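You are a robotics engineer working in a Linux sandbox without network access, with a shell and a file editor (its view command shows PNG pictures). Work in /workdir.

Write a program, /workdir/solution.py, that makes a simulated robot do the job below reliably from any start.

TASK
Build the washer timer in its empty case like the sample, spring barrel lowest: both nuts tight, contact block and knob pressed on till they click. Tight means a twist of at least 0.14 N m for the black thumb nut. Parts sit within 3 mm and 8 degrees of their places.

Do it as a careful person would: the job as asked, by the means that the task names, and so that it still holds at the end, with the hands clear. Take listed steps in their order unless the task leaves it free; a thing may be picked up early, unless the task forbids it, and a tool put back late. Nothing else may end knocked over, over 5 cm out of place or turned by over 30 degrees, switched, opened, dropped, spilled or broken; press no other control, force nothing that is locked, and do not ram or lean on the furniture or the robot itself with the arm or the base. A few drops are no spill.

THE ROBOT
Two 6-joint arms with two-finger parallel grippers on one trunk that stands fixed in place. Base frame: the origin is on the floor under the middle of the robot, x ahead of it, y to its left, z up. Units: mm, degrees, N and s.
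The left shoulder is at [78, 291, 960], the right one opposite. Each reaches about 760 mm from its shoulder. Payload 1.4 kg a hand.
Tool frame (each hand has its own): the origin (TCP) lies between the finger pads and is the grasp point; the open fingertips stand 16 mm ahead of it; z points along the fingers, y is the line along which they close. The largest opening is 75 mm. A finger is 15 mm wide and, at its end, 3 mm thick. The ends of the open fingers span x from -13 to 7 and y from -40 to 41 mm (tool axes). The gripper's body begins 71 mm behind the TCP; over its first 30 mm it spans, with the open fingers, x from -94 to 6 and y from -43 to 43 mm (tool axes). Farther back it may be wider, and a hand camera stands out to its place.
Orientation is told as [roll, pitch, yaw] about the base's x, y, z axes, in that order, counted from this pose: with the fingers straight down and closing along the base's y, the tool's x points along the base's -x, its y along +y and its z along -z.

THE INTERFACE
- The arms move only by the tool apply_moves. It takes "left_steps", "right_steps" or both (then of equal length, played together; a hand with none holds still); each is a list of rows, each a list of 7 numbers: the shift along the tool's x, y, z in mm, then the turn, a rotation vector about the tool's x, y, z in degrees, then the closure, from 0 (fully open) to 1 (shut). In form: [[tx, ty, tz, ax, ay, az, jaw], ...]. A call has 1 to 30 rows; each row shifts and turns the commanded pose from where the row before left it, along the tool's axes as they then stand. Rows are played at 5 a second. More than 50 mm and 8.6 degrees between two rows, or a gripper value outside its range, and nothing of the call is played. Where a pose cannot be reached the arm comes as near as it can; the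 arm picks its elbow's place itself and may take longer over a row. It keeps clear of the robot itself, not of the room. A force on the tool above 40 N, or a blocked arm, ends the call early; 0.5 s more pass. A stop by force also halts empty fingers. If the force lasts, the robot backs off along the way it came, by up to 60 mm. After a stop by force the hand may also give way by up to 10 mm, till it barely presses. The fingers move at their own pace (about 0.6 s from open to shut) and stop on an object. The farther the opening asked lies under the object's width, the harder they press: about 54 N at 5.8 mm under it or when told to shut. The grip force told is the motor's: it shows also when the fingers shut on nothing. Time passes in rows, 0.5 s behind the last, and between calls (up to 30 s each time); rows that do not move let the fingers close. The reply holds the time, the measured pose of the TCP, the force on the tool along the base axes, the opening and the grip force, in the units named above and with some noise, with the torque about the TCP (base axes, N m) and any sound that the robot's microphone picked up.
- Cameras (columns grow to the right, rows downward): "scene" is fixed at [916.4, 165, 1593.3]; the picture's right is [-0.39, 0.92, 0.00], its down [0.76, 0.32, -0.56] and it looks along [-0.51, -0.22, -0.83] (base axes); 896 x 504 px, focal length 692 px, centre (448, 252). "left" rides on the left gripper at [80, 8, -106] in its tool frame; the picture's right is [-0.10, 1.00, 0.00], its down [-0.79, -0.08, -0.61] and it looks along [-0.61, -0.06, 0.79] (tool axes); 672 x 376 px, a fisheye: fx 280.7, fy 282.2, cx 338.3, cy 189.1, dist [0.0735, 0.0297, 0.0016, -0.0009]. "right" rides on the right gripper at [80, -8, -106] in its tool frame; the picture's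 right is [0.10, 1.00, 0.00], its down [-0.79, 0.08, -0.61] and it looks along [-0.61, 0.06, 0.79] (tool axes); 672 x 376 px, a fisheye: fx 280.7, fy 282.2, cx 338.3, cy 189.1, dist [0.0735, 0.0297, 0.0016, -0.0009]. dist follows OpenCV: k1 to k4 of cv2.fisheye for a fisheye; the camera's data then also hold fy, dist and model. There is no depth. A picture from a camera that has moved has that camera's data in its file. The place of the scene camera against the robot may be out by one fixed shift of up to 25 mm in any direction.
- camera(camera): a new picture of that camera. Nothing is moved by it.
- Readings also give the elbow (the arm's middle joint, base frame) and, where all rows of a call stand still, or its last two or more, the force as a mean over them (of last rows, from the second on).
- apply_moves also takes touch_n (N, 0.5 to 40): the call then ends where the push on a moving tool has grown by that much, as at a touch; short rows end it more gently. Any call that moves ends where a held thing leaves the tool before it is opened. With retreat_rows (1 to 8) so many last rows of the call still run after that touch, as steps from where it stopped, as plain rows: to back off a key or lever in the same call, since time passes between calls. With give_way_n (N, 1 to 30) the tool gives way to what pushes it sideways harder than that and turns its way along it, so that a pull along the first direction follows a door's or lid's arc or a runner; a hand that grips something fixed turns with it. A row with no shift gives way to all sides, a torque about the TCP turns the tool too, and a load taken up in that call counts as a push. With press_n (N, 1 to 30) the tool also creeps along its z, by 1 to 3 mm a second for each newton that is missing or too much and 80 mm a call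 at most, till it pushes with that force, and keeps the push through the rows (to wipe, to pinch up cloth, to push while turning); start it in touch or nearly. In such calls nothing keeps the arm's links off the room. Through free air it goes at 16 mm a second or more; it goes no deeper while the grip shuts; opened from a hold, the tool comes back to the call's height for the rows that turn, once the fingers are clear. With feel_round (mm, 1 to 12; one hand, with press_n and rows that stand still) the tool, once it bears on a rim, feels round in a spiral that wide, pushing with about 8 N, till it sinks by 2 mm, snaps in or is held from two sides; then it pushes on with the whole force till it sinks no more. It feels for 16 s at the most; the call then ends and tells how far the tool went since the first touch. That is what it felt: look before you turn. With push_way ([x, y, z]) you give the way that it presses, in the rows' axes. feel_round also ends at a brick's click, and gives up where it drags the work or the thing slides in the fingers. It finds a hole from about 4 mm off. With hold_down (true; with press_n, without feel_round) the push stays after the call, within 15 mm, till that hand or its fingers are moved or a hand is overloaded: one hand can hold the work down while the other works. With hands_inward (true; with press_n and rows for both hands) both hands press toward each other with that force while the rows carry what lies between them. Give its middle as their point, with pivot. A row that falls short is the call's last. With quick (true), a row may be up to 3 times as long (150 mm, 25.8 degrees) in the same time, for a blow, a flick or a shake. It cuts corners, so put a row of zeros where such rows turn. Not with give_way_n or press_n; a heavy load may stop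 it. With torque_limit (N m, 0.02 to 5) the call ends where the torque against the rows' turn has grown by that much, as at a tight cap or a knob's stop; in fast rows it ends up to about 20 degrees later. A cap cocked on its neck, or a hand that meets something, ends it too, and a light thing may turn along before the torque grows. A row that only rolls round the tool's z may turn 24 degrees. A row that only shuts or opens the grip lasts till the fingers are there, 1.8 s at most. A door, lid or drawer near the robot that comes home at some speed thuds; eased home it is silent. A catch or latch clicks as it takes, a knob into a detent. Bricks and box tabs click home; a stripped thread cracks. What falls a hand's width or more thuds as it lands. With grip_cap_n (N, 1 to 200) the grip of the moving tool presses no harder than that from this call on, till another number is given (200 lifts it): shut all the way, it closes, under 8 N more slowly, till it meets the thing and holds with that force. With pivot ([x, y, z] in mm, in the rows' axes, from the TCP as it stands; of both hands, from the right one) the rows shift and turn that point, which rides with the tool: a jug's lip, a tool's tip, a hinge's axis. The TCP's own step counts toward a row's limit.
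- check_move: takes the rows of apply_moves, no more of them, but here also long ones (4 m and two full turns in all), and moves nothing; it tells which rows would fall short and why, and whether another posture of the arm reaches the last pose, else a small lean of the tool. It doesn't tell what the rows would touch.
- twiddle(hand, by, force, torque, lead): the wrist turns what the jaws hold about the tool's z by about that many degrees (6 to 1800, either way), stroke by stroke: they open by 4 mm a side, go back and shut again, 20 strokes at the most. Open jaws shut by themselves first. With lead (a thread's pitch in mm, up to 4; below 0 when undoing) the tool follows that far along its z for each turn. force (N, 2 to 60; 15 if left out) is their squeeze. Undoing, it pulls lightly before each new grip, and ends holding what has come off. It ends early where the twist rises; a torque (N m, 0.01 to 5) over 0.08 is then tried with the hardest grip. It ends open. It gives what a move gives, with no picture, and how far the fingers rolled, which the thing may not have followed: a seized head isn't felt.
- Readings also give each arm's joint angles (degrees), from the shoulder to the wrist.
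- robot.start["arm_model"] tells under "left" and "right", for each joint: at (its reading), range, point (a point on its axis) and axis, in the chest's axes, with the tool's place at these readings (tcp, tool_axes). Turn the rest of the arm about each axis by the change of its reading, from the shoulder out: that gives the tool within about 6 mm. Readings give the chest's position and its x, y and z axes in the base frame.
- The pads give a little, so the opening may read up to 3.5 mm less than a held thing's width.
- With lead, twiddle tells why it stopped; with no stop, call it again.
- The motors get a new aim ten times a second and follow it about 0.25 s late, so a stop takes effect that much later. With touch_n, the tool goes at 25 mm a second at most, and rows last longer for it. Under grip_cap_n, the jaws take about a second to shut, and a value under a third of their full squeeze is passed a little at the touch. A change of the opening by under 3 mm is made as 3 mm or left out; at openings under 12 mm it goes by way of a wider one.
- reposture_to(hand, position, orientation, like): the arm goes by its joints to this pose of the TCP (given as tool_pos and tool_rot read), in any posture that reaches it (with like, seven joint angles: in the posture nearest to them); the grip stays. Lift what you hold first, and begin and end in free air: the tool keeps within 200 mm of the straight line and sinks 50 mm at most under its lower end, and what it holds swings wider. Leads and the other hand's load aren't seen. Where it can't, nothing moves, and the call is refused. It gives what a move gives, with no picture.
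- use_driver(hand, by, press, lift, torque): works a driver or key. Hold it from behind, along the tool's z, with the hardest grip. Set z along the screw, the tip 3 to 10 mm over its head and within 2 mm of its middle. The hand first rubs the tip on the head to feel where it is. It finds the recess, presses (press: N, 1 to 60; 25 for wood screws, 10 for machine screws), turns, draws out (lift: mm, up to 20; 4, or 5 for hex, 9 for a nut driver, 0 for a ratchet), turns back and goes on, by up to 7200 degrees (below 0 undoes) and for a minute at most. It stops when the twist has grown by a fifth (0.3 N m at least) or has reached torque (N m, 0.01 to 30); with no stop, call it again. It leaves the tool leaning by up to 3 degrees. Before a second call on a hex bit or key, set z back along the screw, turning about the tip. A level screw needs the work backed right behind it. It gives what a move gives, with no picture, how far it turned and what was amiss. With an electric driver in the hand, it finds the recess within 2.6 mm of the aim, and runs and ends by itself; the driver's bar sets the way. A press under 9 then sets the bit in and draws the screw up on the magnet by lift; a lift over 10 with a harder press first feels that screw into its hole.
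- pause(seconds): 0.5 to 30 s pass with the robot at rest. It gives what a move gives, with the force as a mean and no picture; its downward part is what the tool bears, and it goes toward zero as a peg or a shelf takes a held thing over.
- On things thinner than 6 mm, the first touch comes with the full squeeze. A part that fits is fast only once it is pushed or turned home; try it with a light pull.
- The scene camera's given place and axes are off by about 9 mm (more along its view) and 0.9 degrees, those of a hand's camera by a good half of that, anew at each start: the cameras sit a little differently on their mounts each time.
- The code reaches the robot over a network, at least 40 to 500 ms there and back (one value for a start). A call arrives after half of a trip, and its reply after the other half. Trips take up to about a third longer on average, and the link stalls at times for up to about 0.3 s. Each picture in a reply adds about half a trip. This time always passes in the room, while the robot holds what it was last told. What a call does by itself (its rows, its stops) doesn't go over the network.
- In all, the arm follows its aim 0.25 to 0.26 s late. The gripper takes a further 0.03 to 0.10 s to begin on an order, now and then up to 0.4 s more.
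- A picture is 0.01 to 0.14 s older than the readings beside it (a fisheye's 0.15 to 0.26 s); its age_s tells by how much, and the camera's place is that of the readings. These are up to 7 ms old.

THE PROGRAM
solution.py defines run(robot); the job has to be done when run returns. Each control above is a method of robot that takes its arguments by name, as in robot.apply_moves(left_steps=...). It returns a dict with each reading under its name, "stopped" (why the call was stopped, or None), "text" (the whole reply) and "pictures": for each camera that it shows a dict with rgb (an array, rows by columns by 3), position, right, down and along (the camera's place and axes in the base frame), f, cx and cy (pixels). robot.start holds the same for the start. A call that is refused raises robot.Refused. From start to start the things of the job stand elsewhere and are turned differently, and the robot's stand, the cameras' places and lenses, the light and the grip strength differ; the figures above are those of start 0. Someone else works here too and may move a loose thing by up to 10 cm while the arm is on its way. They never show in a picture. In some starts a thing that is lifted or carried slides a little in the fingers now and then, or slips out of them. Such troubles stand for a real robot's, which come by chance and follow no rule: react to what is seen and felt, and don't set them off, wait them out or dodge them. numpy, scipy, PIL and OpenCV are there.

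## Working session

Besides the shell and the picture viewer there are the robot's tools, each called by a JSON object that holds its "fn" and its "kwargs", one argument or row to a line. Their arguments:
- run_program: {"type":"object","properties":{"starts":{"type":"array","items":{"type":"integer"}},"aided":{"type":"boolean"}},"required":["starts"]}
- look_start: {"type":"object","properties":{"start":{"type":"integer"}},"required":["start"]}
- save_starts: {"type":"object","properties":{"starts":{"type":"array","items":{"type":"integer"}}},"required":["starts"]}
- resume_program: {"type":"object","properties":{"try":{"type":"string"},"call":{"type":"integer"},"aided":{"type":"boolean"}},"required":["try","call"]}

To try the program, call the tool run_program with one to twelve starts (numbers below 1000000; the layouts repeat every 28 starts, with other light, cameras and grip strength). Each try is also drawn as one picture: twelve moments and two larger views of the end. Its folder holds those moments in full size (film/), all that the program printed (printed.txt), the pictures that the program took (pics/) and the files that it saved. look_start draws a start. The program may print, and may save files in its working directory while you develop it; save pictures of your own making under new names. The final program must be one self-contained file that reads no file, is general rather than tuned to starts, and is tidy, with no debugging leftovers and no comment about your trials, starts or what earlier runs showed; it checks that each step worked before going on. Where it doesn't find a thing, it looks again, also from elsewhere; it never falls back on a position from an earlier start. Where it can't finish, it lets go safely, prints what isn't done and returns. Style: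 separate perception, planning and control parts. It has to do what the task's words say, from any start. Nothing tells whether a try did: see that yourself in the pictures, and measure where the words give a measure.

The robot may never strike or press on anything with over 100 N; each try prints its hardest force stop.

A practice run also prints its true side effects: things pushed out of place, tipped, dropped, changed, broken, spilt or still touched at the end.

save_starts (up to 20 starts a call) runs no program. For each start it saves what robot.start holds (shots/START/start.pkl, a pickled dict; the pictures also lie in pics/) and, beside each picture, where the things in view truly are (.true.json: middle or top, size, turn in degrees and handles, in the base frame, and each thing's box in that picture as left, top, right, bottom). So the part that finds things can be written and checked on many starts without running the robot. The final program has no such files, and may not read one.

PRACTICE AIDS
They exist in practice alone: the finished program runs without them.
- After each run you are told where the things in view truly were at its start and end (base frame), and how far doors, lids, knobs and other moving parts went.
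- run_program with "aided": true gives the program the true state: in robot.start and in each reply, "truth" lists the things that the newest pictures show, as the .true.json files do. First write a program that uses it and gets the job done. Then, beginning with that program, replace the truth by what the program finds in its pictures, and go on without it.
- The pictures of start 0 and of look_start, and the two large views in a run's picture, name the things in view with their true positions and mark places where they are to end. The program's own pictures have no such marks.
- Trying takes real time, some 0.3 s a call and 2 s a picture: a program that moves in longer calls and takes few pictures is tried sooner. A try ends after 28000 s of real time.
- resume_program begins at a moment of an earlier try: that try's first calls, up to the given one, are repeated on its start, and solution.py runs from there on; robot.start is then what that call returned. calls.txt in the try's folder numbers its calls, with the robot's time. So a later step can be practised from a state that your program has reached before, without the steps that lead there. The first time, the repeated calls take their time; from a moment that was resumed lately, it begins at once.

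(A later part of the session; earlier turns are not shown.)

```bash
cd /workdir; cat src/25_finding.py; cat src/15_things.py
```

```text
# ======================================================================================
# Perception: finding the case and the loose parts
# ======================================================================================

BENCH_HEIGHT = 738.0


def hue(image):
    """Red over green and green over blue, as logarithms."""
    return -np.diff(np.log(image + 0.03), axis=-1)


def tint(image, middle, width):
    """How near each pixel comes to a hue."""
    return np.exp(-0.5 * np.sum(((hue(image) - middle) / width) ** 2, -1), dtype=np.float32) * (image.max(-1) > 0.12)


def woodiness(image):
    return tint(image, (0.3, 0.38), (0.13, 0.17))


def ground_grid(low, high, pitch, height=0.0):
    x, y = (np.arange(a, b, pitch) for a, b in zip(low, high))
    return np.stack(np.meshgrid(x, y, [height], indexing="ij"), -1)[:, :, 0]


def find_case(picture):
    """The robot's base in the case frame, roughly, from the wooden bases on the green mat."""
    picture.pose = picture.told
    grid = ground_grid((-100, -900), (1100, 900), 4, BENCH_HEIGHT + 10)
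    pixels = picture.pixels(grid)
    looks = np.dstack([woodiness(picture.image), tint(picture.image, (-0.14, 0.2), (0.1, 0.15))])
    looks = sample(cv2.GaussianBlur(looks, (0, 0), 1), pixels) * picture.shows(pixels)[..., None]
    window = ground_grid((-320, -320), (321, 321), 4, 100)
    _, stuff, _ = cast([(CASE, HERE), (BENCH, HERE)], 1e5 * UP, unit(window - 1e5 * UP).reshape(-1, 3))
    stuff = stuff.reshape(window.shape[:2])
    templates = [cv2.GaussianBlur(np.select([stuff == STUFFS.index(s) for s in ("wood", "mat", "tray")], weights,
                                            0).astype(np.float32), (0, 0), 1)
                 for weights in ((5, -0.3, -1), (0, 0.3, -0.5))]
    found = []
    for yaw in np.arange(0.0, 360, 3):
        spin = cv2.getRotationMatrix2D((80, 80), yaw, 1)
        score = sum(cv2.filter2D(looks[..., k], -1, cv2.warpAffine(template, spin, template.shape))
                    for k, template in enumerate(templates))
        found.append((score.max(), yaw, *grid.reshape(-1, 3)[score.argmax()]))
    _, yaw, x, y, _ = max(found)
    return inverse(upright((x, y, BENCH_HEIGHT), yaw))


def search_camera(picture, doubt, others=()):
    """Fits the pose of a picture within a wide doubt, beginning with the outlines of the wooden bases."""
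    guess = picture.pose
    outline = outline_of(picture, (CASE, BENCH), HERE, width=0.5)
    wooden = outline.stuff == STUFFS.index("wood")
    k = np.flatnonzero(wooden[:, 0] != wooden[:, 1])[::4]
    if len(k) < 10:
        return Fit(guess)
    inward = outline.normals[k] * np.where(wooden[k, 1:], 1, -1)
    wood, root = woodiness(picture.image), np.linalg.cholesky(doubt)
    random = np.random.default_rng(0)

    def ranked(middle, share, blur, count):
        soft = cv2.GaussianBlur(wood, (0, 0), blur)
        steps = np.vstack([middle, middle + share * random.normal(size=(count, 6)) @ root.T])
        pixels = picture.project(moved(inverse(guess @ nudge(steps)), outline.points[k]))
        rise = sample(soft, pixels + 2 * inward) - sample(soft, pixels - (2 + blur) * inward)
        return steps[np.argsort(-(rise * picture.shows(pixels)).sum(1))]

    fits = []
    for step in ranked(np.zeros(6), 1.3, 4, 8000)[:4]:
        for share, blur in ((0.4, 3), (0.2, 2), (0.1, 1.5)):
            step = ranked(step, share, blur, 1000)[0]
        picture.pose = guess @ nudge(step)
        fits.append(fit_camera(picture, doubt / 4, others, (6, 4, 3, 2, 1.5)))
    picture.pose = guess
    return max(fits, key=lambda fit: fit.support)


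# The ranges of red over green, of green over blue and of the brightness of lit faces.
SHADES = {
    "grey": [(-0.05, 0.11), (-0.05, 0.21), (0.25, 1)], "white": [(-0.03, 0.14), (0, 0.28), (0.48, 1)],
    "yellow": [(0, 0.28), (0.45, 1.5), (0.5, 1)], "blue": [(-0.6, -0.07), (-0.55, -0.17), (0.35, 1)],
    "brass": [(0, 0.37), (0.1, 1.3), (0.35, 1)], "red": [(0.45, 1.2), (0, 0.3), (0.43, 1)],
    "brown": [(0.22, 0.55), (0.12, 0.47), (0.25, 0.8)], "black": [(-0.03, 0.14), (-0.02, 0.25), (0.1, 0.52)],
    "cream": [(-0.02, 0.12), (0, 0.27), (0.53, 1)], "clear": [(-0.1, 0.15), (-0.1, 0.24), (0.3, 1)],
    "bore": [(-1, 1), (-1, 1), (0, 1)],
}


def shade_match(image, stuff):
    """How well the colour of each pixel goes with a stuff."""
    low, high = np.array(SHADES[stuff]).T
    shade = np.concatenate([hue(image), image.max(-1, keepdims=True)], -1)
    off = (shade - np.clip(shade, low, high)) / (0.04, 0.06, 0.07)
    return np.exp(-0.5 * np.sum(off ** 2, -1), dtype=np.float32)


def edge_field(image):
    """The direction of the edge at each pixel as a doubled angle, with a length near one at clear edges."""
    along_x, along_y = np.gradient(cv2.GaussianBlur(np.log(image + 0.15), (0, 0), 1), axis=(0, 1))
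    doubled = np.sum((along_x + 1j * along_y) ** 2, -1)
    doubled /= np.abs(doubled) + 0.04 ** 2
    return np.dstack([doubled.real, doubled.imag]).astype(np.float32)


def face_template(solid, stance):
    """The height of a solid's largest level face, and from above: its edge field and the stuffs on it."""
    half = int(solid.radius) + 4
    window = ground_grid((-half, -half), (half + 0.5, half + 0.5), 1.0)
    eye = moved(stance, solid.middle) * (1, 1, 0) + 1e5 * UP
    reach, stuff, _ = cast([(solid, stance)], eye, unit(window - 1e5 * UP).reshape(-1, 3))
    heights, stuff = (1e5 - reach).reshape(window.shape[:2]), stuff.reshape(window.shape[:2])
    height = np.median(heights[stuff > 0])
    stuff = np.where((heights > height + 1) | (stuff == STUFFS.index("steel")), solid.stuff[0], stuff)
    field = edge_field(np.where(stuff[..., None] > 0, PALETTE[stuff], 2.0))
    return height, field / np.sum(field ** 2), stuff


def bore_match(picture, solid, pose):
    """A factor that is the lower the less dark the holes of a solid look."""
    bores = solid.cylinders[solid.stuff[len(solid.boxes):] == STUFFS.index("bore")]
    if not len(bores):
        return 0.9
    x, y, radius, _, top = bores.T[..., None]
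    cos, sin = ALL_ROUND[:, :2, 0].T

    def brightness(off):
        points = np.stack([x + off * cos, y + off * sin, top + 0 * cos], -1)
        return sample(picture.image, picture.pixels(moved(pose, points))).mean(-1)

    darkest = brightness(radius * (np.arange(len(cos)) % 5) / 4).min(1)
    face = np.median(brightness(radius + 2.3), 1)
    return 0.5 + 0.5 * np.clip(3 * (1 - darkest / np.maximum(face, 0.01)), 0, 1).mean()


def right_way_round(picture, part, pose):
    """The pose, turned end for end if it is the top plate's and the shaft hole shows on the other side."""
    def spot(plate):
        strip = ground_grid((-3.5, SHAFT[1] - 14), (3.6, SHAFT[1] + 14.1), 0.5, 4.0)
        pixels = picture.pixels(strip @ plate[:3, :3].T + plate[:3, 3])
        strip = cv2.GaussianBlur(np.log(np.clip(sample(picture.image, pixels), 0, 1) + 0.05), (0, 0), 2.5)[3:-3]
        before, middle, after = strip[:, :-28], strip[:, 14:-14], strip[:, 28:]
        contrast = np.sqrt(max(np.sum((middle - before) * (middle - after), -1).max(), 0))
        return contrast if picture.shows(pixels).all() else np.nan

    if part.kind == "plate" and spot(turned(pose, 180)) > 1.5 * spot(pose) + 0.1:
        return turned(pose, 180)
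    return pose


def outline_match(picture, part, pose, others):
    """The share of a part's outline that a picture shows at about a pose."""
    doubt = along_own_axes(pose, spread((2, 2, 1), (0.5, 0.5, 0.01 if part.round else 3)))
    return fit_part(picture, part, pose, doubt, others, (3, 2, 1.5)).support


def sight_part(picture, part, stances, area, others, count=8):
    """The likeliest (score, pose) of a part within an area; it rests in one of the stances among the others."""
    height = face_template(part.solid, stances[0])[0]
    margin = int(part.solid.radius) + 4
    grid = ground_grid(area[0] - margin, area[1] + margin, 1.0, height)
    sight = grid[::2, ::2] - picture.pose[:3, 3]
    free = cast(others, picture.pose[:3, 3], unit(sight).reshape(-1, 3))[0].reshape(sight.shape[:2]) > length(sight) - 1
    pixels = picture.pixels(grid)
    shown = picture.shows(pixels, 2) & free.repeat(2, 0).repeat(2, 1)[:len(grid), :grid.shape[1]]
    image = np.clip(sample(picture.image, pixels), 0, 1)
    field = edge_field(image) * shown[..., None]
    matches = {stuff: shade_match(image, STUFFS[stuff]) * shown for stuff in set(part.solid.stuff)
               if STUFFS[stuff] in SHADES}
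    best, stance_at = np.zeros(shown.shape), np.zeros(shown.shape, int)
    for k, stance in enumerate(stances):
        _, edges, stuffs = face_template(part.solid, stance)
        outline = sum(cv2.filter2D(field[..., c], -1, edges[..., c]) for c in range(2))
        colour = sum(cv2.filter2D(match, -1, (stuffs == stuff) / np.sum(stuffs > 0))
                     for stuff, match in matches.items())
        score = np.maximum(outline, 0) * colour
        stance_at[score > best], best = k, np.maximum(best, score)
    best[:margin] = best[-margin:] = best[:, :margin] = best[:, -margin:] = 0
    peaks = best * (best == cv2.dilate(best, np.ones((11, 11))))
    found = []
    for at in zip(*np.unravel_index(np.argsort(-peaks, None)[:count], peaks.shape)):
        stance = stances[stance_at[at]]
        pose = shifted(stance, (grid[at] - moved(stance, part.solid.middle)) * (1, 1, 0))
        pose = right_way_round(picture, part, pose)
        score = peaks[at] * bore_match(picture, part.solid, pose)
        found.append((score * outline_match(picture, part, pose, others) if score > 0.08 else 0, pose))
    return sorted(found, key=lambda sighting: -sighting[0])


def share_seen(picture, part, pose, others):
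    """How much of a part at a pose a picture would show."""
    points = moved(pose, part.corners)
    sight = points - picture.pose[:3, 3]
    free = cast(others, picture.pose[:3, 3], unit(sight))[0] > length(sight) - 8
    return np.mean(free & picture.shows(picture.pixels(points)))


def clarity(picture, part, pose, others):
    """The weight of a picture as a witness for a part at a pose."""
    sight = picture.pose[:3, 3] - pose[:3, 3]
    return share_seen(picture, part, pose, others) ** 3 * (unit(sight)[2] * picture.focal[0] / length(sight)) ** 2


def sight_part_in_all(pictures, part, stances, area, others):
    """(score, pose) of a part's likeliest places, each rated by all pictures that show that place."""
    sightings = [sight_part(picture, part, stances, area, others) for picture in pictures]
    rated = []
    for own, found in enumerate(sightings):
        for score, pose in found:
            middle = moved(pose, part.solid.middle)
            votes = np.array([max(vote * (length(moved(other, part.solid.middle) - middle) < 9) for vote, other in seen)
                              for seen in sightings])
            if score > 0 and score == votes[own]:
                weights = np.array([clarity(picture, part, pose, others) for picture in pictures])
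                if (votes * weights).argmax() == own:
                    rated.append((votes @ weights / (weights.sum() + 0.05), pose))
    return rated


WORKPLACE = np.array([(-200.0, -300.0), (130.0, 470.0)])
IN_CASE = np.array([(-40.0, -60.0), (40.0, 60.0)])
LEAST_SCORE, SURE_SCORE = 0.15, 0.35


def around(point, reach):
    return np.array([point[:2] - reach, point[:2] + reach])


def turned(pose, yaws):
    """The pose, turned about the vertical through its origin."""
    return frame(about_z(yaws) @ pose[:3, :3], pose[:3, 3])


def lies_askew(part, pose):
    """Tells whether a part leans on the edge of the mat."""
    corners, middle = moved(pose, part.corners), moved(pose, part.solid.middle)
    return pose[2, 3] < 7 and ground_at(corners).max() > ground_at(0.8 * middle + 0.2 * corners).min()


def settled(part, pose):
    """The pose in which a part that is left at about this pose comes to rest."""
    stance = LYING if part.kind == "block" and lean_of(pose) > 45 else HERE
    pose = pose @ inverse(stance)
    x, y, z = pose[:3, 3]
    ledges = (height for height in (PLATE_AT[2], FLOOR) if abs(z - height) < 3)
    return upright((x, y, ground_at(pose[:3, 3]) if z < 7 else next(ledges, z)), yaw_of(pose)) @ stance


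def sight_near(picture, part, expected, others, wide=False):
    """(score, pose) of the best sighting of a part close to an expected pose, or widely around it."""
    yaws = {"round": ([0], [0]), "plate": (np.r_[-12:13:3], np.r_[-90:90:4]),
            "block": (np.r_[-12:13:3, 168:193:3], np.r_[0:360:4])}[part.kind][wide]
    area = around(moved(expected, part.solid.middle), 120 if wide else 20)
    found = sight_part(picture, part, turned(expected, yaws), area, others)[0]
    note(f"   sight {found[0]:.2f}", found[1][:3, 3] - expected[:3, 3])  #DBG
    return found


def fit_resting(picture, part, pose, sink, others):
    """Fits a part that rests on something at about that pose; sink is the doubt of the camera's height."""
    rest = settled(part, pose)
    askew, ray = lies_askew(part, rest), unit(moved(pose, part.solid.middle) - picture.pose[:3, 3])
    start, lean = (pose, 7) if askew else (frame(rest[:3, :3], pose[:3, 3]), 0.5)
    shifts = (1.5, 1.5, 1)
    if ray[2] < -0.35:      # steep enough to tell the distance from the height of the ground
        start, shifts = shifted(start, ray * (rest - pose)[2, 3] / ray[2]), (4, 4, sink / 2 + askew)
    doubt = along_own_axes(start, spread(shifts, (lean, lean, 0.01 if part.round else 3)))
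    vague = start[:3, 1] if part.kind == "plate" else unit(ray * (1, 1, 0))
    fits = [fit_part(picture, part, shifted(start, along * vague), doubt, others, (6, 4, 3, 2, 1.5))
            for along in (0, -4, 4)]
    fit = max(fits, key=lambda fit: fit.support + (0.1 if part.round else 0.02) * (fit is fits[0]))
    note(f"   fit {fit.support:.2f}/{fit.count} sink {sink:.1f}", fit.pose[:3, 3] - pose[:3, 3], fit.pose[:3, 3], f"lean {lean_of(fit.pose):.0f} ray {ray[2]:.2f}")  #DBG
    return fit


def hiding_places(part, anywhere):
    """The stances and areas in which a loose part is looked for."""
    if part.kind == "plate":
        on_trestle = turned(upright(PLATE_AT), np.r_[-6:7:3, 174:187:3]), around(np.array(PLATE_AT), 30)
        return [on_trestle] + [(turned(raised(HERE, z), np.r_[0:360:3]), WORKPLACE) for z in (0, 10) if anywhere]
    stances = [HERE[None]] if part.round else [ALL_ROUND @ LYING, ALL_ROUND][:1 + anywhere]
    return [(s, WORKPLACE) for s in stances] + [(raised(s, FLOOR), IN_CASE) for s in stances if anywhere]


class World:
    """What is known about the parts."""

    def __init__(self):
        self.parts = timer_parts()
        self.base = None        # the robot's
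        self.false_leads = []

    def loose_bodies(self, without=None):
        """Everything but the housings and the mat."""
        parts = [(p.solid, p.pose) for p in self.parts if p is not without and p.pose is not None]
        return [*FURNITURE, (TRUNK, self.base), *parts]

    def bodies(self, without=None):
        return HOUSINGS + self.loose_bodies(without)

    def bodies_before(self, part):
        """All but the part, as it will be when the parts before it are built in."""
        turn_of = self.parts.index(part)
        waiting = [(p.solid, p.pose) for p in self.parts[turn_of + 1:] if p.pose is not None]
        return HOUSINGS + FURNITURE + [(p.solid, p.seat) for p in self.parts[:turn_of]] + waiting

    def missing(self):
        return [part for part in self.parts if part.pose is None]

    def survey(self, pictures, wanted):
        """Looks for all loose parts afresh, and for the wanted one also in odd places.

        Parts that the pictures do not show keep their places.
        """
        before = {part: part.pose for part in self.parts if not part.mounted}
        for part in before:
            part.pose = None
        self._assign(pictures, list(before), anywhere=False)
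        for part in self.missing():
            part.pose = before[part]
        if wanted.pose is None:
            self._assign(pictures, [wanted], anywhere=True)

    def _assign(self, pictures, parts, anywhere):
        """Gives the parts the best sightings that no other part has a better claim to."""
        sightings = [(score, pose, part) for part in parts for stances, area in hiding_places(part, anywhere)
                     for score, pose in sight_part_in_all(pictures, part, stances, area, self.bodies())]
        for score, pose, part in sorted(sightings, key=lambda sighting: -sighting[0]):
            middle = moved(pose, part.solid.middle)
            claimed = any(length(moved(other.pose, other.solid.middle) - middle) < 19
                          for other in self.parts if other.pose is not None)
            refuted = score < SURE_SCORE and any(name == part.name and length(place - middle) < 12
                                                 for name, place in self.false_leads)
            unlikely = part.kind == "plate" and length(pose[:2, 3] - PLATE_AT[:2]) > 45
            if score > LEAST_SCORE * (1 + unlikely / 2) and part.pose is None and not claimed and not refuted:
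                part.pose = settled(part, pose)
                part.score = score  #DBG


# ======================================================================================
# What the things and the hand look like
# ======================================================================================

COLOURS = {
    "unknown": (np.nan,) * 3, "steel": (np.nan,) * 3, "wood": (.68, .52, .35), "tray": (.30, .30, .31),
    "mat": (.40, .50, .40), "white": (.85, .85, .83), "yellow": (.80, .62, .12), "blue": (.20, .32, .62),
    "brass": (.85, .62, .18), "red": (.70, .22, .20), "black": (.17, .17, .17), "cream": (.80, .78, .68),
    "brown": (.58, .36, .27), "grey": (.58, .58, .58), "clear": (.60, .63, .62), "bore": (.04, .04, .04),
}
STUFFS = list(COLOURS)
PALETTE = np.array(list(COLOURS.values()))

FLOOR = 15.0
POST_TOP = 52.7
PLATE_TOP = 56.7
STUD_TOP = 66.0
SHAFT_TOP = 67.7
POSTS = ((0.0, -60.0), (0.0, 60.0))
SHAFT = (0.0, 22.0)
POCKET = (-35.0, 22.0)
PINS = {"white": (8.07, -36.5, 16.9), "yellow": (-5.47, -17.5, 21.9), "blue": (15.3, -3.0, 26.9)}
PIN_LENGTH = 15.6


def walls(x, y, half_x, half_y, thick, low, high):
    return [(x - half_x, x - half_x + thick, y - half_y, y + half_y, low, high, "tray"),
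            (x + half_x - thick, x + half_x, y - half_y, y + half_y, low, high, "tray"),
            (x - half_x, x + half_x, y - half_y, y - half_y + thick, low, high, "tray"),
            (x - half_x, x + half_x, y + half_y - thick, y + half_y, low, high, "tray")]


def housing(x, y):
    boxes = [(x - 55.5, x + 55.5, y - 79.1, y + 79.1, 0, 12, "wood"),
             (x - 47.85, x + 47.85, y - 68.9, y + 68.9, 12, FLOOR, "tray")]
    return boxes + walls(x, y, 47.85, 68.9, 2.6, 12, 19.6)


def case_solid():
    cylinders = [(*SHAFT, 3, FLOOR, SHAFT_TOP, "steel")]
    cylinders += [(x, y, 3.1, 12, 12.8, "steel") for x in (-50, 50) for y in (-74, 74)]
    for x, y in POSTS:
        cylinders += [(x, y, 5, FLOOR, POST_TOP, "tray"), (x, y, 2, POST_TOP, STUD_TOP, "steel")]
    for x, y, seat in PINS.values():
        cylinders += [(x, y, 3.9, FLOOR, seat, "tray"), (x, y, 1.2, seat, seat + PIN_LENGTH, "steel")]
    return Solid(housing(0, 0) + walls(*POCKET, 9, 17, 2.7, FLOOR, 20.8), cylinders)


HERE = np.eye(4)
CASE = case_solid()
SAMPLE_AT = (8.0, -197.6)
MAT_EDGES = np.array([(-166.7, 75.5), (-295.2, 289.7)])
TABLE = -3.0
BENCH = Solid([(*MAT_EDGES.ravel(), TABLE, 0, "mat")] + housing(*SAMPLE_AT))
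SIGN = Solid([(54, 64, -238, -158, 64, 95, "unknown"), (56, 66, -202, -194, 0, 95, "unknown")])
PLATE_AT = (-106.1, -194.7, 10.0)
TRESTLE = Solid([(-24, 24, y - 3.5, y + 3.5, -10, 0, "wood") for y in (-40, 40)])
TRUNK = Solid([(-60, 180, -445, 445, 800, 850, "unknown")])     # in the robot's base frame; it may overhang the mat


def ground_at(points):
    """The height of the mat or the table under points."""
    inside = (points[..., :2] > MAT_EDGES[:, 0]) & (points[..., :2] < MAT_EDGES[:, 1])
    return np.where(inside.all(-1), 0, TABLE)


# The rim of a finger's pad (x, z), from its tip backwards, and the finger's thickness along z.
PAD_RIM = np.array([(4.2, 15.6), (3.1, 15.2), (-0.1, 15), (-2.9, 14.4), (-7, 11), (-9.25, 9.5), (-12.3, 5.3),
                    (-16.1, 1.1), (-19.45, -2.9), (-22.8, -7), (-26.6, -10.6), (-30.5, -14.2)])
FINGER_BACK = 6.5
FINGER_THICKNESS = np.array([(13.6, 3.2), (9.8, 3.84), (5.3, 4.6), (0.6, 5.3), (-3, 6.1), (-6.8, 6.8),
                             (-10.8, 7.4), (-17.8, 9.9), (-24, 12.6), (-30.4, 14.9), (-35.2, 17.5),
                             (-53, 24.6)])
FINGERTIP = np.array([4.5, 0, 15.7])    # the lowest point of a leaning finger
CAMERA_AT = np.array([80.0, 0, -106])
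FULL_OPENING = 75.0


def finger_lines(opening, side):
    """The far rim of a finger's pad and the near outer edge of the finger, in the tool frame."""
    rim = np.c_[PAD_RIM[:, 0], np.full(len(PAD_RIM), side * opening / 2), PAD_RIM[:, 1]]
    z, thickness = FINGER_THICKNESS.T
    return rim, np.c_[np.full(len(z), FINGER_BACK), side * (opening / 2 + thickness), z]


def shut_hand():
    """Points over the fingers and, with some room to spare, over the gripper, its camera and the wrist.

    A fourth column tells to which side a point moves as the fingers open.
    """
    points = []
    for z in (15.7, 14.4, *np.arange(12, -30, -3), *np.arange(-32, -72, -6)):
        front = np.interp(-z, [*-PAD_RIM[:, 1], 72], [*PAD_RIM[:, 0], -85])
        back = FINGER_BACK if z < 14 else FINGERTIP[0] + FINGERTIP[2] - z
        thickness = np.interp(-z, -FINGER_THICKNESS[:, 0], FINGER_THICKNESS[:, 1])
        for x in np.linspace(front, back, int(min(2 + (back - front) / 4, 9))):
            points += [(x, side * out, z, side) for side in (-1, 1) for out in (0, thickness)]
    points += [(x, y, -68, 0) for x in np.linspace(-98, 10, 9) for y in np.linspace(-48, 48, 7)]
    ball = unit(np.array([(x, y, z) for x in (0, 1, 2) for y in (-2, -1, 0, 1, 2) for z in (-2, -1, 1, 2)]))
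    for centre, radius in ((CAMERA_AT, 24), ((20, 0, -130), 35), ((-44, 0, -190), 55)):
        points += [(*point, 0) for point in centre + radius * ball]
    return np.array(points)


SHUT_HAND = shut_hand()


def hand_points(opening):
    return SHUT_HAND[:, :3] + np.asarray(opening)[..., None, None] * SHUT_HAND[:, 3:] * (0, 0.5, 0)


# ======================================================================================
# The parts and the ways to hold them
# ======================================================================================

@dataclass(eq=False)
class Part:
    """A part of the timer. Its frame lies in the middle of its underside as it is built in."""
    name: str
    solid: Solid
    seat: np.ndarray        # its pose when built in
    entry: float            # how far over its seat it meets its pin, stud, shaft or pocket
    grips: np.ndarray       # tool poses in its frame
    widths: np.ndarray      # between the fingers, for each grip
    kind: str = "round"     # or "block" or "plate"
    fastening: str = ""     # "click" or "thread"
    hub: bool = False       # it is held by a hub over a wider disc
    teeth: float = 0.0      # their depth
    ripple: float = 0.0     # how far lobes, ribs or blurred teeth stand off the round rim
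    pose: np.ndarray = None
    mounted: bool = False   # it sits on its pin, stud or shaft or in its pocket
    done: bool = False

    def __post_init__(self):
        self.widths = np.broadcast_to(self.widths, len(self.grips))
        self.corners = np.vstack(self.solid.hulls())
        self.round = self.kind == "round"


def stack(bore, *discs):
    """A round solid from the radius of its bore and (radius, top, stuff) of its discs, the lowest first."""
    lows = [0] + [top for _, top, _ in discs]
    cylinders = [(0, 0, radius, low, top, stuff) for (radius, top, stuff), low in zip(discs, lows)]
    if bore:
        cylinders.append((0, 0, bore, lows[-1] - 0.1, lows[-1] + 0.02, "bore"))
    return Solid(cylinders=cylinders, spacing=1.5)


TILTS = np.r_[-40.0:41:5, 43, 46, 48, 50]
ALL_ROUND = upright(np.zeros(3), np.arange(0.0, 360, 10))
LYING = frame(turn((0, 90, 0)), (-15, 0, 6))        # the contact block with its strips up
LEANING = frame(turn((0, 12, 0)), (0, 0, 1.3))      # the same, about to tip onto its foot


def pinches(tip, tilts=TILTS):
    """Tool poses whose pads shut on the z axis with the fingertips at that height."""
    axes = tool_axes(tilts, 0.0)
    lower = np.maximum(((FINGERTIP[::2] - PAD_RIM[:6]) @ axes[:, 2, ::2].T).max(0), 0)
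    return frame(axes, np.c_[0.11 * tilts - 4.4, 0 * tilts, tip + lower] - axes @ FINGERTIP)


def round_part(name, solid, place, peg_top, width, tip, **more):
    return Part(name, solid, upright(place), peg_top - place[2], pinches(tip), width, **more)


def gear(colour, radius):
    solid = stack(1.75, (radius, 4.1, colour), (6.33, 14.1, colour))
    pin = PINS[colour]
    return round_part(f"{colour} gear", solid, pin, pin[2] + PIN_LENGTH, 13, 5.5, hub=True, teeth=2.2, ripple=0.3)


def contact_block():
    boxes = [(-5.95, 5.95, -13.9, 13.9, 0, 29.2, "brown")]
    for y in (-8, 0, 8):
        boxes += [(-6.3, -5.8, y - 2.16, y + 2.16, 11.8, 29.8, "brass"),
                  (-6.3, 6.3, y - 2.16, y + 2.16, 29.1, 29.8, "brass")]
    axes = np.concatenate([tool_axes(np.arange(-135.0, 136, 5), heading) for heading in (0.0, 180.0)])
    by_sides = frame(axes, (-1.5, 0, 20) - axes @ (0.5, 0, 9.5))
    by_ends = np.concatenate([inverse(LYING) @ upright((0, 0, 0), heading) @ pinches(3) for heading in (-90, 90)])
    widths = [28] * len(by_sides) + [30] * len(by_ends)
    return Part("contact block", Solid(boxes, spacing=1.5), upright((*POCKET, FLOOR)), 5.8,
                np.concatenate([by_sides, by_ends]), widths, "block", "click")


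def top_plate():
    holes = [(x, y, radius, 3.9, 4.02, "bore") for (x, y), radius in zip((*POSTS, SHAFT), (3.05, 3.05, 3.5))]
    solid = Solid([(-20, 20, -71, 71, 0, 4, "clear")], holes, spacing=1.5)
    grips = [upright((0, y, 0), heading + skew) @ pinches(-2.5) for heading in (-90, 90)
             for y, skew in ((-20, 0), (0, 0), (20, 0), (60, 0), (60, -15), (60, 15))]
    return Part("top plate", solid, upright((0, 0, POST_TOP)), SHAFT_TOP - POST_TOP, np.concatenate(grips), 40, "plate")


def timer_parts():
    """All parts in the order of building."""
    barrel = stack(4.15, (18.8, 10.7, "grey"), (6.85, 16.7, "grey"))
    brass = stack(3.75, (22.95, 3.9, "brass"), (7.5, 9.8, "brass"))
    cam = stack(3.75, (12, 7.8, "red"))
    nut = stack(3.25, (6.5, 3, "black"), (9.85, 12, "black"))
    knob = stack(0, (15.85, 16.7, "cream"), (14, 18.8, "cream"), (10.1, 19, "steel"))
    return [round_part("spring barrel", barrel, (*SHAFT, FLOOR), SHAFT_TOP, 14, 11, hub=True),
            gear("white", 14.05), gear("yellow", 17.05), gear("blue", 19),
            round_part("brass gear", brass, (*SHAFT, 31.8), SHAFT_TOP, 15, 4.1, hub=True, teeth=2.2, ripple=0.2),
            round_part("switch cam", cam, (*SHAFT, 41.7), SHAFT_TOP, 25, 1.5, ripple=0.8),
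            contact_block(), top_plate(),
            *(round_part("thumb nut", nut, (*post, PLATE_TOP), STUD_TOP, 20, 3, fastening="thread") for post in POSTS),
            round_part("knob", knob, (*SHAFT, PLATE_TOP + 2.1), SHAFT_TOP, 32, 8, fastening="click")]


SAMPLE_PARTS = [(part.solid, shifted(part.seat, (*SAMPLE_AT, 0))) for part in timer_parts()]
FURNITURE = [(SIGN, HERE), (TRESTLE, upright(PLATE_AT)), *SAMPLE_PARTS]
HOUSINGS = [(CASE, HERE), (BENCH, HERE)]
```

```bash
cd /workdir/runs/029_start107; grep -n "stroke\|check\|tight\|==" notes.txt | sed -n 1,400p | cut -c1-200 | awk 'NR>12' | head -120
```

```text
103:109|277 checkpoint brass gear
104:109|277 == brass gear right 3 [-99.0 367.0 -3.0] 10/60 [0.0 22.0 31.8] 10/-20 12.0
124:129|320   check 0.94/101 height -0.2 lean 0 0.9 0.9 0.9 0.1 0.1 0.1 0.0 0.0
125:129|320 checkpoint switch cam
126:129|320 == switch cam right 3 [-107.0 41.0 0.0] 10/60 [0.0 22.0 41.7] 10/0 12.0
144:148|358   check 0.83/57 height 2.9 lean 3 0.7 0.8 0.8 0.8 0.8 0.7 0.1 0.2
146:150|362   check 0.97/40 height 0.9 lean 1 0.9 1.0 1.0 0.3 0.4 0.4 0.4 0.4
147:150|362 checkpoint contact block
148:151|379 == contact block left 11 [35.0 280.1 3.0] 40/-90 [-40.0 230.0 1.3] -38/-140 12.0
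167:175|438 == contact block right 3 [-39.8 226.9 0.0] 10/40 [-35.0 22.0 15.0] 10/0 12.0
194:203|489   check 0.80/284 height 0.2 lean 0 0.8 0.8 0.8
195:203|489 checkpoint top plate
204:221|536 == top plate right 3 [-106.1 -194.7 10.0] 5/-90 [0.0 0.0 52.7] 5/-90 12.0
223:239|585   check 0.97/195 height -0.7 lean 1 1.0 1.0 1.0 1.0 0.5 0.5 0.4
224:239|585 checkpoint thumb nut
225:239|585 == thumb nut right 7 [-158.0 202.0 0.0] -20/-50 [0.0 -60.0 56.7] -20/-40 12.0
248:258|622   check 0.81/75 height 3.9 lean 1 0.7 0.8 0.8 0.8 0.9
249:258|622 strokes right 5/0 100.0 -80.0
253:265|641   check 0.57/94 height 5.4 lean 1 0.5 0.5 0.5 0.5 0.6
254:268|649   stroke [0.4 -0.6 -0.6] 18.3 [1.6 -0.3 0.1] at -79 M [0.14, -0.27, 0.05] 55.5
255:273|663   stroke [0.3 -0.0 0.0] 18.3 [1.7 -1.3 0.5] at -79 M [-0.02, -0.02, 0.03] 54.9
256:278|676   stroke [0.4 -0.1 0.3] 18.3 [1.8 -0.8 0.2] at -79 M [0.05, -0.12, 0.04] 55.0
257:283|689   stroke [0.2 1.2 0.7] 18.3 [2.0 -1.2 1.3] at -79 M [0.21, -0.15, 0.06] 54.7
258:288|703   stroke [-0.1 0.9 0.6] 18.3 [1.8 -1.0 1.1] at -79 M [0.02, -0.16, 0.05] 54.9
260:291|708   check 0.52/95 height 3.0 lean 1 0.5 0.5 0.5 0.5 0.2
261:294|716   stroke [0.2 -1.3 0.6] 18.3 [1.4 -0.0 0.8] at -79 M [0.03, -0.38, 0.07] 55.0
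263:300|731   stroke [0.0 0.1 -1.0] 18.3 [1.7 -0.6 -0.7] at -79 M [0.16, -0.12, 0.07] 54.5
264:305|745   stroke [0.0 1.0 0.5] 18.3 [1.8 -0.5 0.9] at -79 M [0.25, -0.29, 0.08] 55.2
265:310|758   stroke [0.0 -0.1 0.7] 18.3 [1.6 -0.6 1.4] at -79 M [0.05, -0.02, 0.05] 54.7
267:316|773   stroke [-0.2 0.9 -2.4] 18.4 [1.3 -0.7 -1.9] at -79 M [0.22, -0.5, 0.06] 54.8
269:319|779   check 0.55/95 height 1.3 lean 1 0.5 0.5 0.6 0.2 0.2
270:322|787   stroke [0.4 -0.5 0.4] 18.4 [1.4 0.2 0.8] at -78 M [0.2, -0.14, 0.03] 54.9
271:327|800   stroke [-0.2 -0.0 1.0] 18.5 [1.7 -0.8 1.1] at -78 M [0.0, -0.14, 0.12] 54.9
273:332|814   stroke [0.5 0.8 -0.3] 18.4 [12.6 -12.6 1.8] at -70 M [-0.02, 0.01, -0.02] 37.5
275:336|821   check 0.60/94 height 0.6 lean 1 0.6 0.6 0.6 0.2 0.2
277:339|829   stroke [0.3 -0.7 -0.3] 18.7 [16.8 -6.6 1.0] at -42 M [0.0, 0.03, -0.07] 42.4
279:343|836   check 0.60/94 height 0.7 lean 1 0.6 0.6 0.6 0.3 0.2
280:346|844   stroke [-0.2 -0.4 0.8] 18.7 [-0.0 3.5 1.1] at -73 M [0.03, -0.07, 0.8] 54.3
281:351|857   stroke [-0.2 0.1 -0.1] 18.7 [0.2 2.1 0.8] at -74 M [0.04, -0.05, 0.8] 54.9
283:354|863   check 0.59/94 height 0.6 lean 1 0.5 0.6 0.6 0.2 0.2
284:355|866 checkpoint thumb nut
285:355|866 == thumb nut right 3 [-94.0 86.0 0.0] 10/60 [0.0 60.0 56.7] 10/20 12.0
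307:373|899   check 0.97/91 height 5.1 lean 1 0.9 0.9 1.0 1.0 1.0
308:373|899 strokes right 5/0 120.0 -60.0
312:380|918   check 0.52/95 height 5.4 lean 1 0.5 0.5 0.5 0.5 0.5
313:383|926   stroke [0.6 -0.8 0.6] 18.3 [1.5 -0.1 0.7] at -59 M [0.22, -0.17, 0.07] 54.5
314:388|940   stroke [0.4 -0.3 -0.1] 18.3 [1.7 -0.7 -0.0] at -59 M [0.13, -0.01, 0.04] 54.4
315:393|953   stroke [-0.0 0.4 0.9] 18.3 [2.1 -1.1 0.9] at -59 M [0.04, -0.22, 0.04] 54.9
317:399|968   stroke [0.5 -0.4 -1.4] 18.3 [1.5 -0.7 -1.1] at -59 M [0.16, -0.35, 0.07] 54.8
319:405|982   stroke [0.2 0.2 -0.8] 18.3 [2.1 -1.1 -0.9] at -59 M [0.08, -0.02, 0.05] 54.9
321:408|988   check 0.52/97 height 3.6 lean 1 0.5 0.5 0.5 0.5 0.2
323:412|998   stroke [0.6 -0.6 -0.4] 18.3 [1.6 -0.1 -0.6] at -59 M [0.28, -0.28, 0.06] 54.9
325:418|1013   stroke [0.7 -0.8 -1.0] 18.4 [1.3 -0.0 -1.0] at -59 M [0.22, -0.38, 0.07] 54.9
326:423|1026   stroke [0.2 0.2 -0.4] 18.3 [1.9 -0.8 -0.2] at -59 M [0.28, -0.25, 0.06] 55.7
327:428|1039   stroke [-0.1 -0.0 0.2] 18.4 [1.9 -0.7 0.2] at -59 M [0.33, -0.36, 0.07] 54.5
328:433|1053   stroke [-0.2 1.1 -0.3] 18.4 [2.2 -0.6 -0.2] at -59 M [0.25, -0.14, 0.09] 55.2
330:436|1058   check 0.55/95 height 0.5 lean 0 0.5 0.5 0.5 0.1 0.2
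331:439|1067   stroke [0.4 -0.2 -0.4] 18.4 [1.6 -0.1 -0.4] at -59 M [0.11, -0.01, 0.09] 54.7
332:444|1080   stroke [0.4 -0.5 -1.4] 18.5 [1.5 -0.1 -1.4] at -58 M [0.08, 0.02, 0.15] 55.1
334:449|1094   stroke [0.5 -0.4 -1.0] 18.5 [16.5 -6.4 2.3] at -43 M [0.0, 0.04, -0.02] 37.5
336:453|1100   check 0.61/96 height 0.6 lean 1 0.6 0.6 0.6 0.2 0.2
338:456|1109   stroke [0.5 -0.2 0.9] 18.7 [11.8 -12.6 2.7] at -60 M [0.02, 0.0, -0.03] 41.9
340:460|1116   check 0.60/96 height 0.8 lean 1 0.6 0.6 0.6 0.2 0.2
342:463|1124   stroke [0.3 -0.5 0.7] 18.7 [16.4 -6.9 2.6] at -43 M [-0.02, 0.01, -0.02] 42.4
344:467|1131   check 0.61/96 height 0.8 lean 1 0.6 0.6 0.6 0.2 0.2
347:471|1140   stroke [0.4 -0.3 -1.4] 18.7 [15.8 2.5 2.1] at 11 M [0.02, -0.03, 0.07] 42.5
349:475|1145   check 0.57/97 height 0.6 lean 1 0.5 0.6 0.6 0.2 0.2
351:478|1154   stroke [0.4 -0.7 0.2] 18.7 [16.4 -6.5 2.4] at -43 M [0.01, 0.04, -0.04] 42.6
353:483|1162   check 0.81/93 height 1.0 lean 1 0.7 0.8 0.8 0.1 0.1
354:483|1162 >> the thumb nut does not get tight
355:483|1162 strokes right 5/0 120.0 -60.0
359:491|1187   check 0.58/96 height 0.6 lean 1 0.6 0.6 0.6 0.2 0.2
361:494|1196   stroke [0.2 -0.4 1.0] 18.7 [11.3 -12.6 2.8] at -61 M [0.02, -0.01, 0.0] 41.8
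363:498|1203   check 0.60/95 height 0.7 lean 1 0.6 0.6 0.6 0.2 0.2
366:502|1212   stroke [0.5 -0.9 -1.6] 18.7 [15.9 3.7 1.6] at 10 M [0.05, 0.02, 0.02] 42.7
368:506|1217   check 0.63/97 height 0.6 lean 1 0.6 0.6 0.6 0.2 0.2
370:509|1226   stroke [0.5 -0.2 0.7] 18.7 [16.0 -7.4 2.4] at -47 M [-0.04, 0.01, -0.04] 42.1
372:513|1232   check 0.61/97 height 0.6 lean 1 0.6 0.6 0.6 0.2 0.2
374:516|1241   stroke [0.3 -0.1 0.7] 18.7 [15.5 -7.4 3.0] at -48 M [-0.04, 0.02, -0.03] 41.8
376:520|1248   check 0.62/95 height 0.4 lean 1 0.6 0.6 0.6 0.2 0.2
378:523|1256   stroke [0.8 -0.5 0.9] 18.7 [18.1 -0.6 1.8] at -22 M [-0.01, -0.01, -0.05] 42.3
380:528|1264   check 0.90/92 height 1.0 lean 1 0.9 0.9 0.9 0.1 0.1
381:528|1264 >> the thumb nut does not get tight
382:528|1264 strokes right 5/0 120.0 -60.0
386:536|1289   check 0.58/96 height 0.7 lean 1 0.5 0.6 0.6 0.1 0.2
388:539|1297   stroke [0.8 -0.2 0.7] 18.7 [14.9 -9.0 2.1] at -52 M [-0.04, -0.01, -0.06] 41.7
390:543|1304   check 0.65/93 height 0.7 lean 1 0.6 0.6 0.6 0.2 0.2
392:546|1312   stroke [1.1 -1.1 -0.4] 18.7 [18.0 -1.6 0.8] at -25 M [-0.04, 0.0, -0.04] 42.2
394:550|1319   check 0.55/96 height 0.6 lean 1 0.5 0.5 0.6 0.2 0.2
396:553|1327   stroke [0.8 0.1 -0.4] 18.7 [17.7 -2.0 0.9] at -21 M [-0.02, -0.01, -0.05] 42.1
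398:557|1333   check 0.56/94 height 0.9 lean 1 0.6 0.6 0.6 0.2 0.2
400:560|1341   stroke [0.2 -0.5 0.1] 18.7 [17.6 -3.2 1.5] at -26 M [-0.01, -0.02, 0.0] 42.7
402:564|1348   check 0.62/96 height 0.7 lean 1 0.6 0.6 0.6 0.2 0.2
404:567|1356   stroke [0.0 -0.3 -0.0] 18.7 [15.2 -8.4 3.0] at -55 M [-0.06, -0.01, -0.03] 42.3
406:572|1365   check 0.82/90 height 1.1 lean 1 0.8 0.8 0.8 0.8 0.1
407:572|1365 >> the thumb nut does not get tight
408:572|1365 strokes right 5/0 120.0 -60.0
412:580|1390   check 0.55/95 height 0.2 lean 1 0.5 0.6 0.5 0.1 0.2
414:583|1398   stroke [0.4 -0.3 0.0] 18.7 [17.4 -2.9 1.5] at -26 M [-0.06, 0.05, -0.06] 42.3
416:587|1404   check 0.56/94 height 0.8 lean 1 0.5 0.6 0.6 0.2 0.2
419:591|1414   stroke [0.5 -0.7 -1.3] 18.7 [17.2 2.7 1.6] at 0 M [-0.05, 0.0, -0.06] 42.6
421:595|1420   check 0.56/93 height 0.4 lean 1 0.5 0.5 0.6 0.2 0.2
423:598|1429   stroke [-0.1 0.1 -0.0] 18.7 [15.1 -8.4 3.1] at -57 M [-0.02, 0.03, 0.0] 42.8
425:602|1435   check 0.56/95 height 0.5 lean 1 0.6 0.6 0.6 0.2 0.2
427:605|1444   stroke [0.9 -0.9 -0.6] 18.6 [17.6 -3.4 1.7] at -28 M [-0.02, -0.01, -0.02] 42.5
429:609|1450   check 0.55/96 height 0.2 lean 1 0.5 0.5 0.5 0.1 0.2
431:612|1458   stroke [0.9 -1.0 0.2] 18.6 [17.4 -3.8 2.5] at -28 M [-0.01, 0.05, -0.04] 42.6
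433:617|1467   check 0.83/93 height 0.9 lean 1 0.8 0.8 0.8 0.1 0.1
434:617|1467 >> the thumb nut does not get tight
435:617|1467 strokes right 5/0 120.0 -60.0
439:625|1491   check 0.55/93 height 0.6 lean 1 0.5 0.5 0.6 0.2 0.2
442:629|1501   stroke [0.2 -0.6 -0.3] 18.6 [17.7 -3.6 1.7] at -29 M [0.0, -0.05, -0.01] 42.5
444:633|1507   check 0.60/97 height 0.5 lean 1 0.5 0.6 0.6 0.2 0.2
447:637|1517   stroke [0.6 -1.1 -1.3] 18.6 [17.6 0.9 1.7] at -6 M [0.01, 0.01, -0.05] 42.1
449:641|1523   check 0.59/96 height 0.8 lean 1 0.6 0.6 0.6 0.2 0.2
451:644|1530   stroke [0.3 -0.4 0.5] 18.5 [11.3 10.2 1.8] at 29 M [0.02, 0.07, 0.05] 42.4
453:648|1536   check 0.55/96 height 0.5 lean 1 0.5 0.5 0.6 0.2 0.2
455:651|1542   stroke [0.5 -0.9 0.7] 18.5 [12.3 9.0 2.3] at 29 M [0.1, 0.04, 0.02] 42.3
457:655|1548   check 0.56/96 height 0.6 lean 1 0.5 0.5 0.6 0.2 0.2
460:659|1558   stroke [0.5 -0.5 -2.1] 18.5 [17.6 2.3 1.3] at -3 M [-0.02, 0.0, -0.04] 42.2
```

```bash
cd /workdir/runs; for r in 029_start96 029_start97 029_start99 029_start100; do echo == $r; grep "stroke\|check\|tight\|strokes" $r/notes.txt | cut -c1-170 | tail -n +7 | awk '{print}' | tail -22; done
```

```text
== 029_start96
703|1532   stroke [1.6 -0.6 -1.3] 18.5 [-0.3 0.8 -0.6] at -84 M [-0.08, 0.3, 0.04] 57.3
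709|1545   stroke [1.3 -0.9 -4.3] 18.5 [-0.1 1.5 -3.5] at -83 M [-0.12, 0.41, 0.11] 57.4
714|1557   stroke [2.1 -1.0 0.1] 18.2 [-0.0 0.8 0.5] at -83 M [-0.1, 0.33, 0.06] 57.0
717|1562   check 0.81/99 height 3.6 lean 0 0.8 0.8 0.8 0.2 0.2
720|1569   stroke [1.7 -1.4 -3.5] 18.4 [-0.0 1.7 -3.3] at -84 M [-0.14, 0.3, 0.06] 57.0
725|1581   stroke [1.4 -0.6 -4.3] 18.4 [-0.2 1.1 -3.5] at -84 M [0.01, 0.34, 0.06] 57.2
730|1593   stroke [2.3 -0.1 -4.3] 18.5 [0.1 -0.2 -3.5] at -84 M [-0.07, 0.27, 0.07] 57.0
736|1606   stroke [2.2 0.4 -1.3] 18.2 [0.2 -0.5 -0.5] at -83 M [0.03, 0.01, 0.07] 57.1
741|1618   stroke [1.4 -0.6 -4.4] 18.5 [-0.1 1.1 -3.4] at -84 M [0.02, 0.23, 0.05] 56.8
744|1623   check 0.75/102 height 1.6 lean 0 0.7 0.8 0.2 0.2 0.1
748|1630   stroke [-3.6 0.6 8.5] 0.0 [-3.6 0.6 8.5] at 66 M [-0.04, 0.1, 0.0] 42.2
751|1633   check 0.84/103 height 1.9 lean 1 0.8 0.8 0.8 0.2 0.1
755|1642   stroke [1.0 -1.5 -0.5] 18.2 [-0.6 1.9 0.7] at -84 M [-0.13, 0.34, 0.05] 57.4
760|1654   stroke [2.0 -0.1 -4.5] 18.5 [0.1 0.1 -3.4] at -84 M [-0.09, 0.32, 0.06] 57.1
765|1666   stroke [2.1 -0.2 -4.5] 18.4 [0.5 -0.1 -3.3] at -85 M [0.04, 0.29, 0.04] 56.2
770|1678   stroke [0.7 -1.0 0.7] 18.4 [-0.4 1.1 1.5] at -83 M [-0.03, 0.16, 0.1] 56.5
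775|1690   stroke [1.6 -1.3 -4.7] 18.4 [-0.4 0.7 -3.6] at -82 M [-0.04, 0.36, 0.23] 56.9
778|1695   check 0.85/101 height -0.1 lean 1 0.8 0.8 0.2 0.1 0.2
781|1702   stroke [1.2 -2.1 -4.5] 18.4 [1.3 -7.1 -3.2] at -82 M [0.17, 0.09, 0.79] 57.4
784|1707   check 0.80/101 height -0.1 lean 0 0.8 0.8 0.2 0.1 0.1
785|1710 checkpoint knob
808|1750   check 0.70/229 height 0.1 lean 1 0.7 0.7 0.3 0.3
== 029_start97
438|843   check 0.85/96 height 6.2 lean 1 0.8 0.9 0.8 0.8 0.8
438|843 strokes left 10/0 35.0 -145.0
445|860   check 0.68/97 height 5.0 lean 1 0.6 0.7 0.7 0.7 0.1
449|868   stroke [-0.5 -1.2 -1.4] 18.5 [1.0 0.2 -2.5] at -144 M [0.01, 0.03, 0.04] 60.1
454|880   stroke [0.9 0.1 -0.6] 18.5 [-0.2 -1.4 -1.4] at -144 M [0.0, -0.02, 0.04] 59.9
460|893   stroke [0.6 0.2 -1.3] 18.5 [-0.4 -1.4 -2.1] at -144 M [0.1, -0.04, 0.07] 60.6
466|906   stroke [1.0 0.2 -3.1] 18.5 [-0.3 -2.3 -3.6] at -144 M [0.02, -0.03, 0.05] 60.2
471|918   stroke [0.2 -0.6 -1.0] 18.5 [0.3 -1.5 -2.1] at -144 M [0.06, -0.07, 0.04] 60.2
474|923   check 0.60/92 height 2.9 lean 0 0.6 0.6 0.6 0.6 0.2
477|930   stroke [-0.6 -1.2 0.8] 18.5 [1.0 -0.9 -0.4] at -144 M [0.05, 0.15, 0.05] 60.1
482|942   stroke [0.5 -1.3 -0.2] 18.5 [0.5 -0.8 -1.4] at -144 M [-0.17, -0.32, 0.05] 60.0
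487|953   stroke [-0.6 -1.2 0.7] 18.2 [1.1 -0.8 -0.4] at -143 M [0.11, -0.18, 0.08] 60.0
492|965   stroke [1.3 0.0 -0.6] 18.2 [-0.9 -2.2 -1.7] at -144 M [-0.02, -0.19, 0.05] 60.0
497|977   stroke [1.5 0.2 -0.5] 18.2 [-1.2 -2.5 -1.6] at -144 M [0.06, -0.24, 0.03] 59.5
500|982   check 0.73/86 height 1.4 lean 1 0.7 0.7 0.7 0.2 0.2
503|989   stroke [0.2 -0.2 -0.7] 18.5 [-1.1 -1.8 -1.7] at -144 M [0.09, 0.21, 0.03] 60.0
508|1000   stroke [0.5 0.6 -0.3] 18.2 [-1.1 -2.6 -1.3] at -143 M [-0.1, -0.24, 0.19] 59.9
513|1012   stroke [0.6 0.5 -0.1] 18.5 [1.2 -0.5 -0.9] at -141 M [0.07, 0.0, 0.46] 60.4
518|1024   stroke [0.5 -0.0 -1.8] 18.9 [-0.7 -1.5 -2.7] at -140 M [-0.03, -0.06, 0.51] 59.9
521|1029   check 0.68/85 height 1.1 lean 1 0.7 0.6 0.7 0.2 0.2
522|1031 checkpoint knob
545|1069   check 0.86/217 height -0.3 lean 0 0.9 0.9 0.2 0.2
== 029_start99
388|842   check 0.51/98 height 5.3 lean 1 0.2 0.5 0.5 0.5 0.1
392|850   stroke [-2.3 1.4 -1.4] 18.4 [1.7 -2.8 -2.0] at -54 M [0.03, 0.09, 0.04] 57.2
397|862   stroke [-1.4 0.4 -3.0] 18.4 [0.5 -1.8 -3.4] at -54 M [0.03, -0.02, 0.06] 57.2
402|874   stroke [-1.5 -0.4 -0.5] 18.4 [0.7 -1.2 -1.1] at -54 M [0.04, 0.04, 0.03] 57.3
407|886   stroke [-1.8 0.6 -4.0] 18.4 [1.2 -2.0 -4.1] at -54 M [0.42, -0.19, 0.07] 56.6
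412|897   stroke [-1.6 -0.6 -0.2] 18.4 [0.2 -1.1 -0.6] at -54 M [0.02, 0.08, 0.04] 56.9
415|902   check 0.54/95 height 3.2 lean 0 0.5 0.5 0.5 0.1 0.2
418|909   stroke [-2.1 -0.1 -2.6] 18.4 [1.0 -1.8 -3.0] at -54 M [0.0, -0.01, 0.02] 56.7
424|922   stroke [-1.5 -0.8 -2.7] 18.4 [0.7 -1.0 -3.0] at -55 M [0.35, -0.33, 0.01] 57.2
429|934   stroke [-1.5 -0.5 -3.7] 18.7 [0.3 -1.4 -4.1] at -54 M [0.45, -0.16, 0.1] 57.5
434|946   stroke [-2.1 -0.5 -1.3] 18.7 [0.6 -1.7 -1.9] at -54 M [0.15, 0.22, 0.02] 57.2
439|958   stroke [-1.0 -0.8 -3.9] 18.7 [-0.5 -1.1 -4.4] at -54 M [0.25, -0.07, 0.09] 56.8
442|963   check 0.57/99 height 0.2 lean 0 0.6 0.6 0.2 0.1 0.1
445|970   stroke [-1.4 -0.3 -0.6] 18.7 [0.6 -1.3 -1.6] at -54 M [0.31, -0.23, 0.06] 56.9
450|982   stroke [-0.8 -1.0 -3.2] 18.7 [-0.7 -0.2 -4.4] at -54 M [0.22, -0.19, 0.09] 57.0
455|994   stroke [-1.4 -0.0 -0.2] 18.7 [-0.2 -1.1 -1.5] at -52 M [0.09, -0.05, 0.4] 56.3
460|1005   stroke [-1.4 -0.1 -3.3] 18.4 [1.3 -1.9 -3.7] at -52 M [0.07, 0.01, 0.32] 57.4
464|1010   check 0.68/98 height 1.2 lean 1 0.7 0.7 0.7 0.2 0.2
467|1018   stroke [-2.0 1.1 -2.0] 18.4 [-0.7 -0.7 -1.1] at -52 M [0.1, -0.01, 0.37] 56.5
470|1023   check 0.54/98 height 0.7 lean 0 0.5 0.5 0.5 0.1 0.2
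471|1026 checkpoint knob
499|1068   check 0.64/210 height 0.3 lean 1 0.6 0.6 0.3 0.3
== 029_start100
433|896   check 0.88/99 height 3.9 lean 1 0.9 0.9 0.9 0.9 0.9
433|896 strokes left 5/0 -5.0 -185.0
440|914   check 0.79/94 height 5.8 lean 1 0.7 0.7 0.7 0.7 0.8
444|922   stroke [-0.1 -0.7 -0.3] 18.9 [-0.2 0.6 -1.1] at -184 M [-0.29, -0.14, 0.04] 52.4
450|935   stroke [0.1 -0.6 -0.7] 18.9 [0.3 0.4 -1.7] at -183 M [-0.25, -0.04, 0.07] 51.7
456|948   stroke [0.7 -0.6 -1.4] 18.9 [0.1 0.3 -2.3] at -184 M [-0.08, 0.11, 0.02] 52.0
461|960   stroke [0.6 -1.0 0.5] 18.9 [-0.4 0.2 -0.7] at -184 M [-0.06, 0.11, 0.04] 52.6
467|973   stroke [-0.3 -0.5 -0.8] 18.9 [0.8 0.5 -2.1] at -183 M [-0.18, 0.06, 0.02] 51.7
471|978   check 0.73/92 height 3.4 lean 1 0.6 0.7 0.7 0.7 0.2
475|986   stroke [0.4 -0.5 -0.5] 18.9 [-0.4 0.2 -1.1] at -183 M [-0.2, -0.06, 0.03] 51.7
480|998   stroke [0.6 -0.3 0.9] 18.9 [-0.0 0.5 0.1] at -183 M [-0.21, -0.01, 0.01] 52.5
485|1010   stroke [0.8 -0.6 0.2] 18.6 [-0.0 0.7 -0.6] at -183 M [-0.28, -0.04, 0.07] 52.0
490|1021   stroke [-0.2 -0.7 -0.8] 18.6 [0.5 0.4 -1.3] at -183 M [-0.33, -0.07, 0.01] 52.3
495|1033   stroke [0.2 -0.6 0.3] 18.6 [-0.2 0.4 -0.4] at -183 M [0.0, 0.09, 0.04] 52.4
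499|1038   check 0.70/90 height 0.7 lean 1 0.7 0.6 0.7 0.1 0.2
502|1045   stroke [-0.2 -0.3 0.8] 18.6 [-0.0 0.3 -0.2] at -183 M [-0.36, -0.09, 0.03] 51.6
507|1057   stroke [0.0 -0.4 0.1] 18.6 [-0.2 0.3 -0.8] at -183 M [-0.3, -0.15, 0.15] 52.4
512|1069   stroke [0.8 -0.7 -1.5] 18.6 [0.1 0.4 -1.3] at -180 M [-0.08, 0.14, 0.55] 52.2
517|1080   stroke [0.5 -0.6 -1.7] 18.9 [-0.5 0.7 -2.0] at -180 M [0.04, 0.18, 0.57] 52.1
521|1085   check 0.68/88 height 1.0 lean 1 0.6 0.7 0.7 0.1 0.2
522|1088 checkpoint knob
544|1123   check 0.76/200 height -0.3 lean 0 0.8 0.8 0.8 0.2
```

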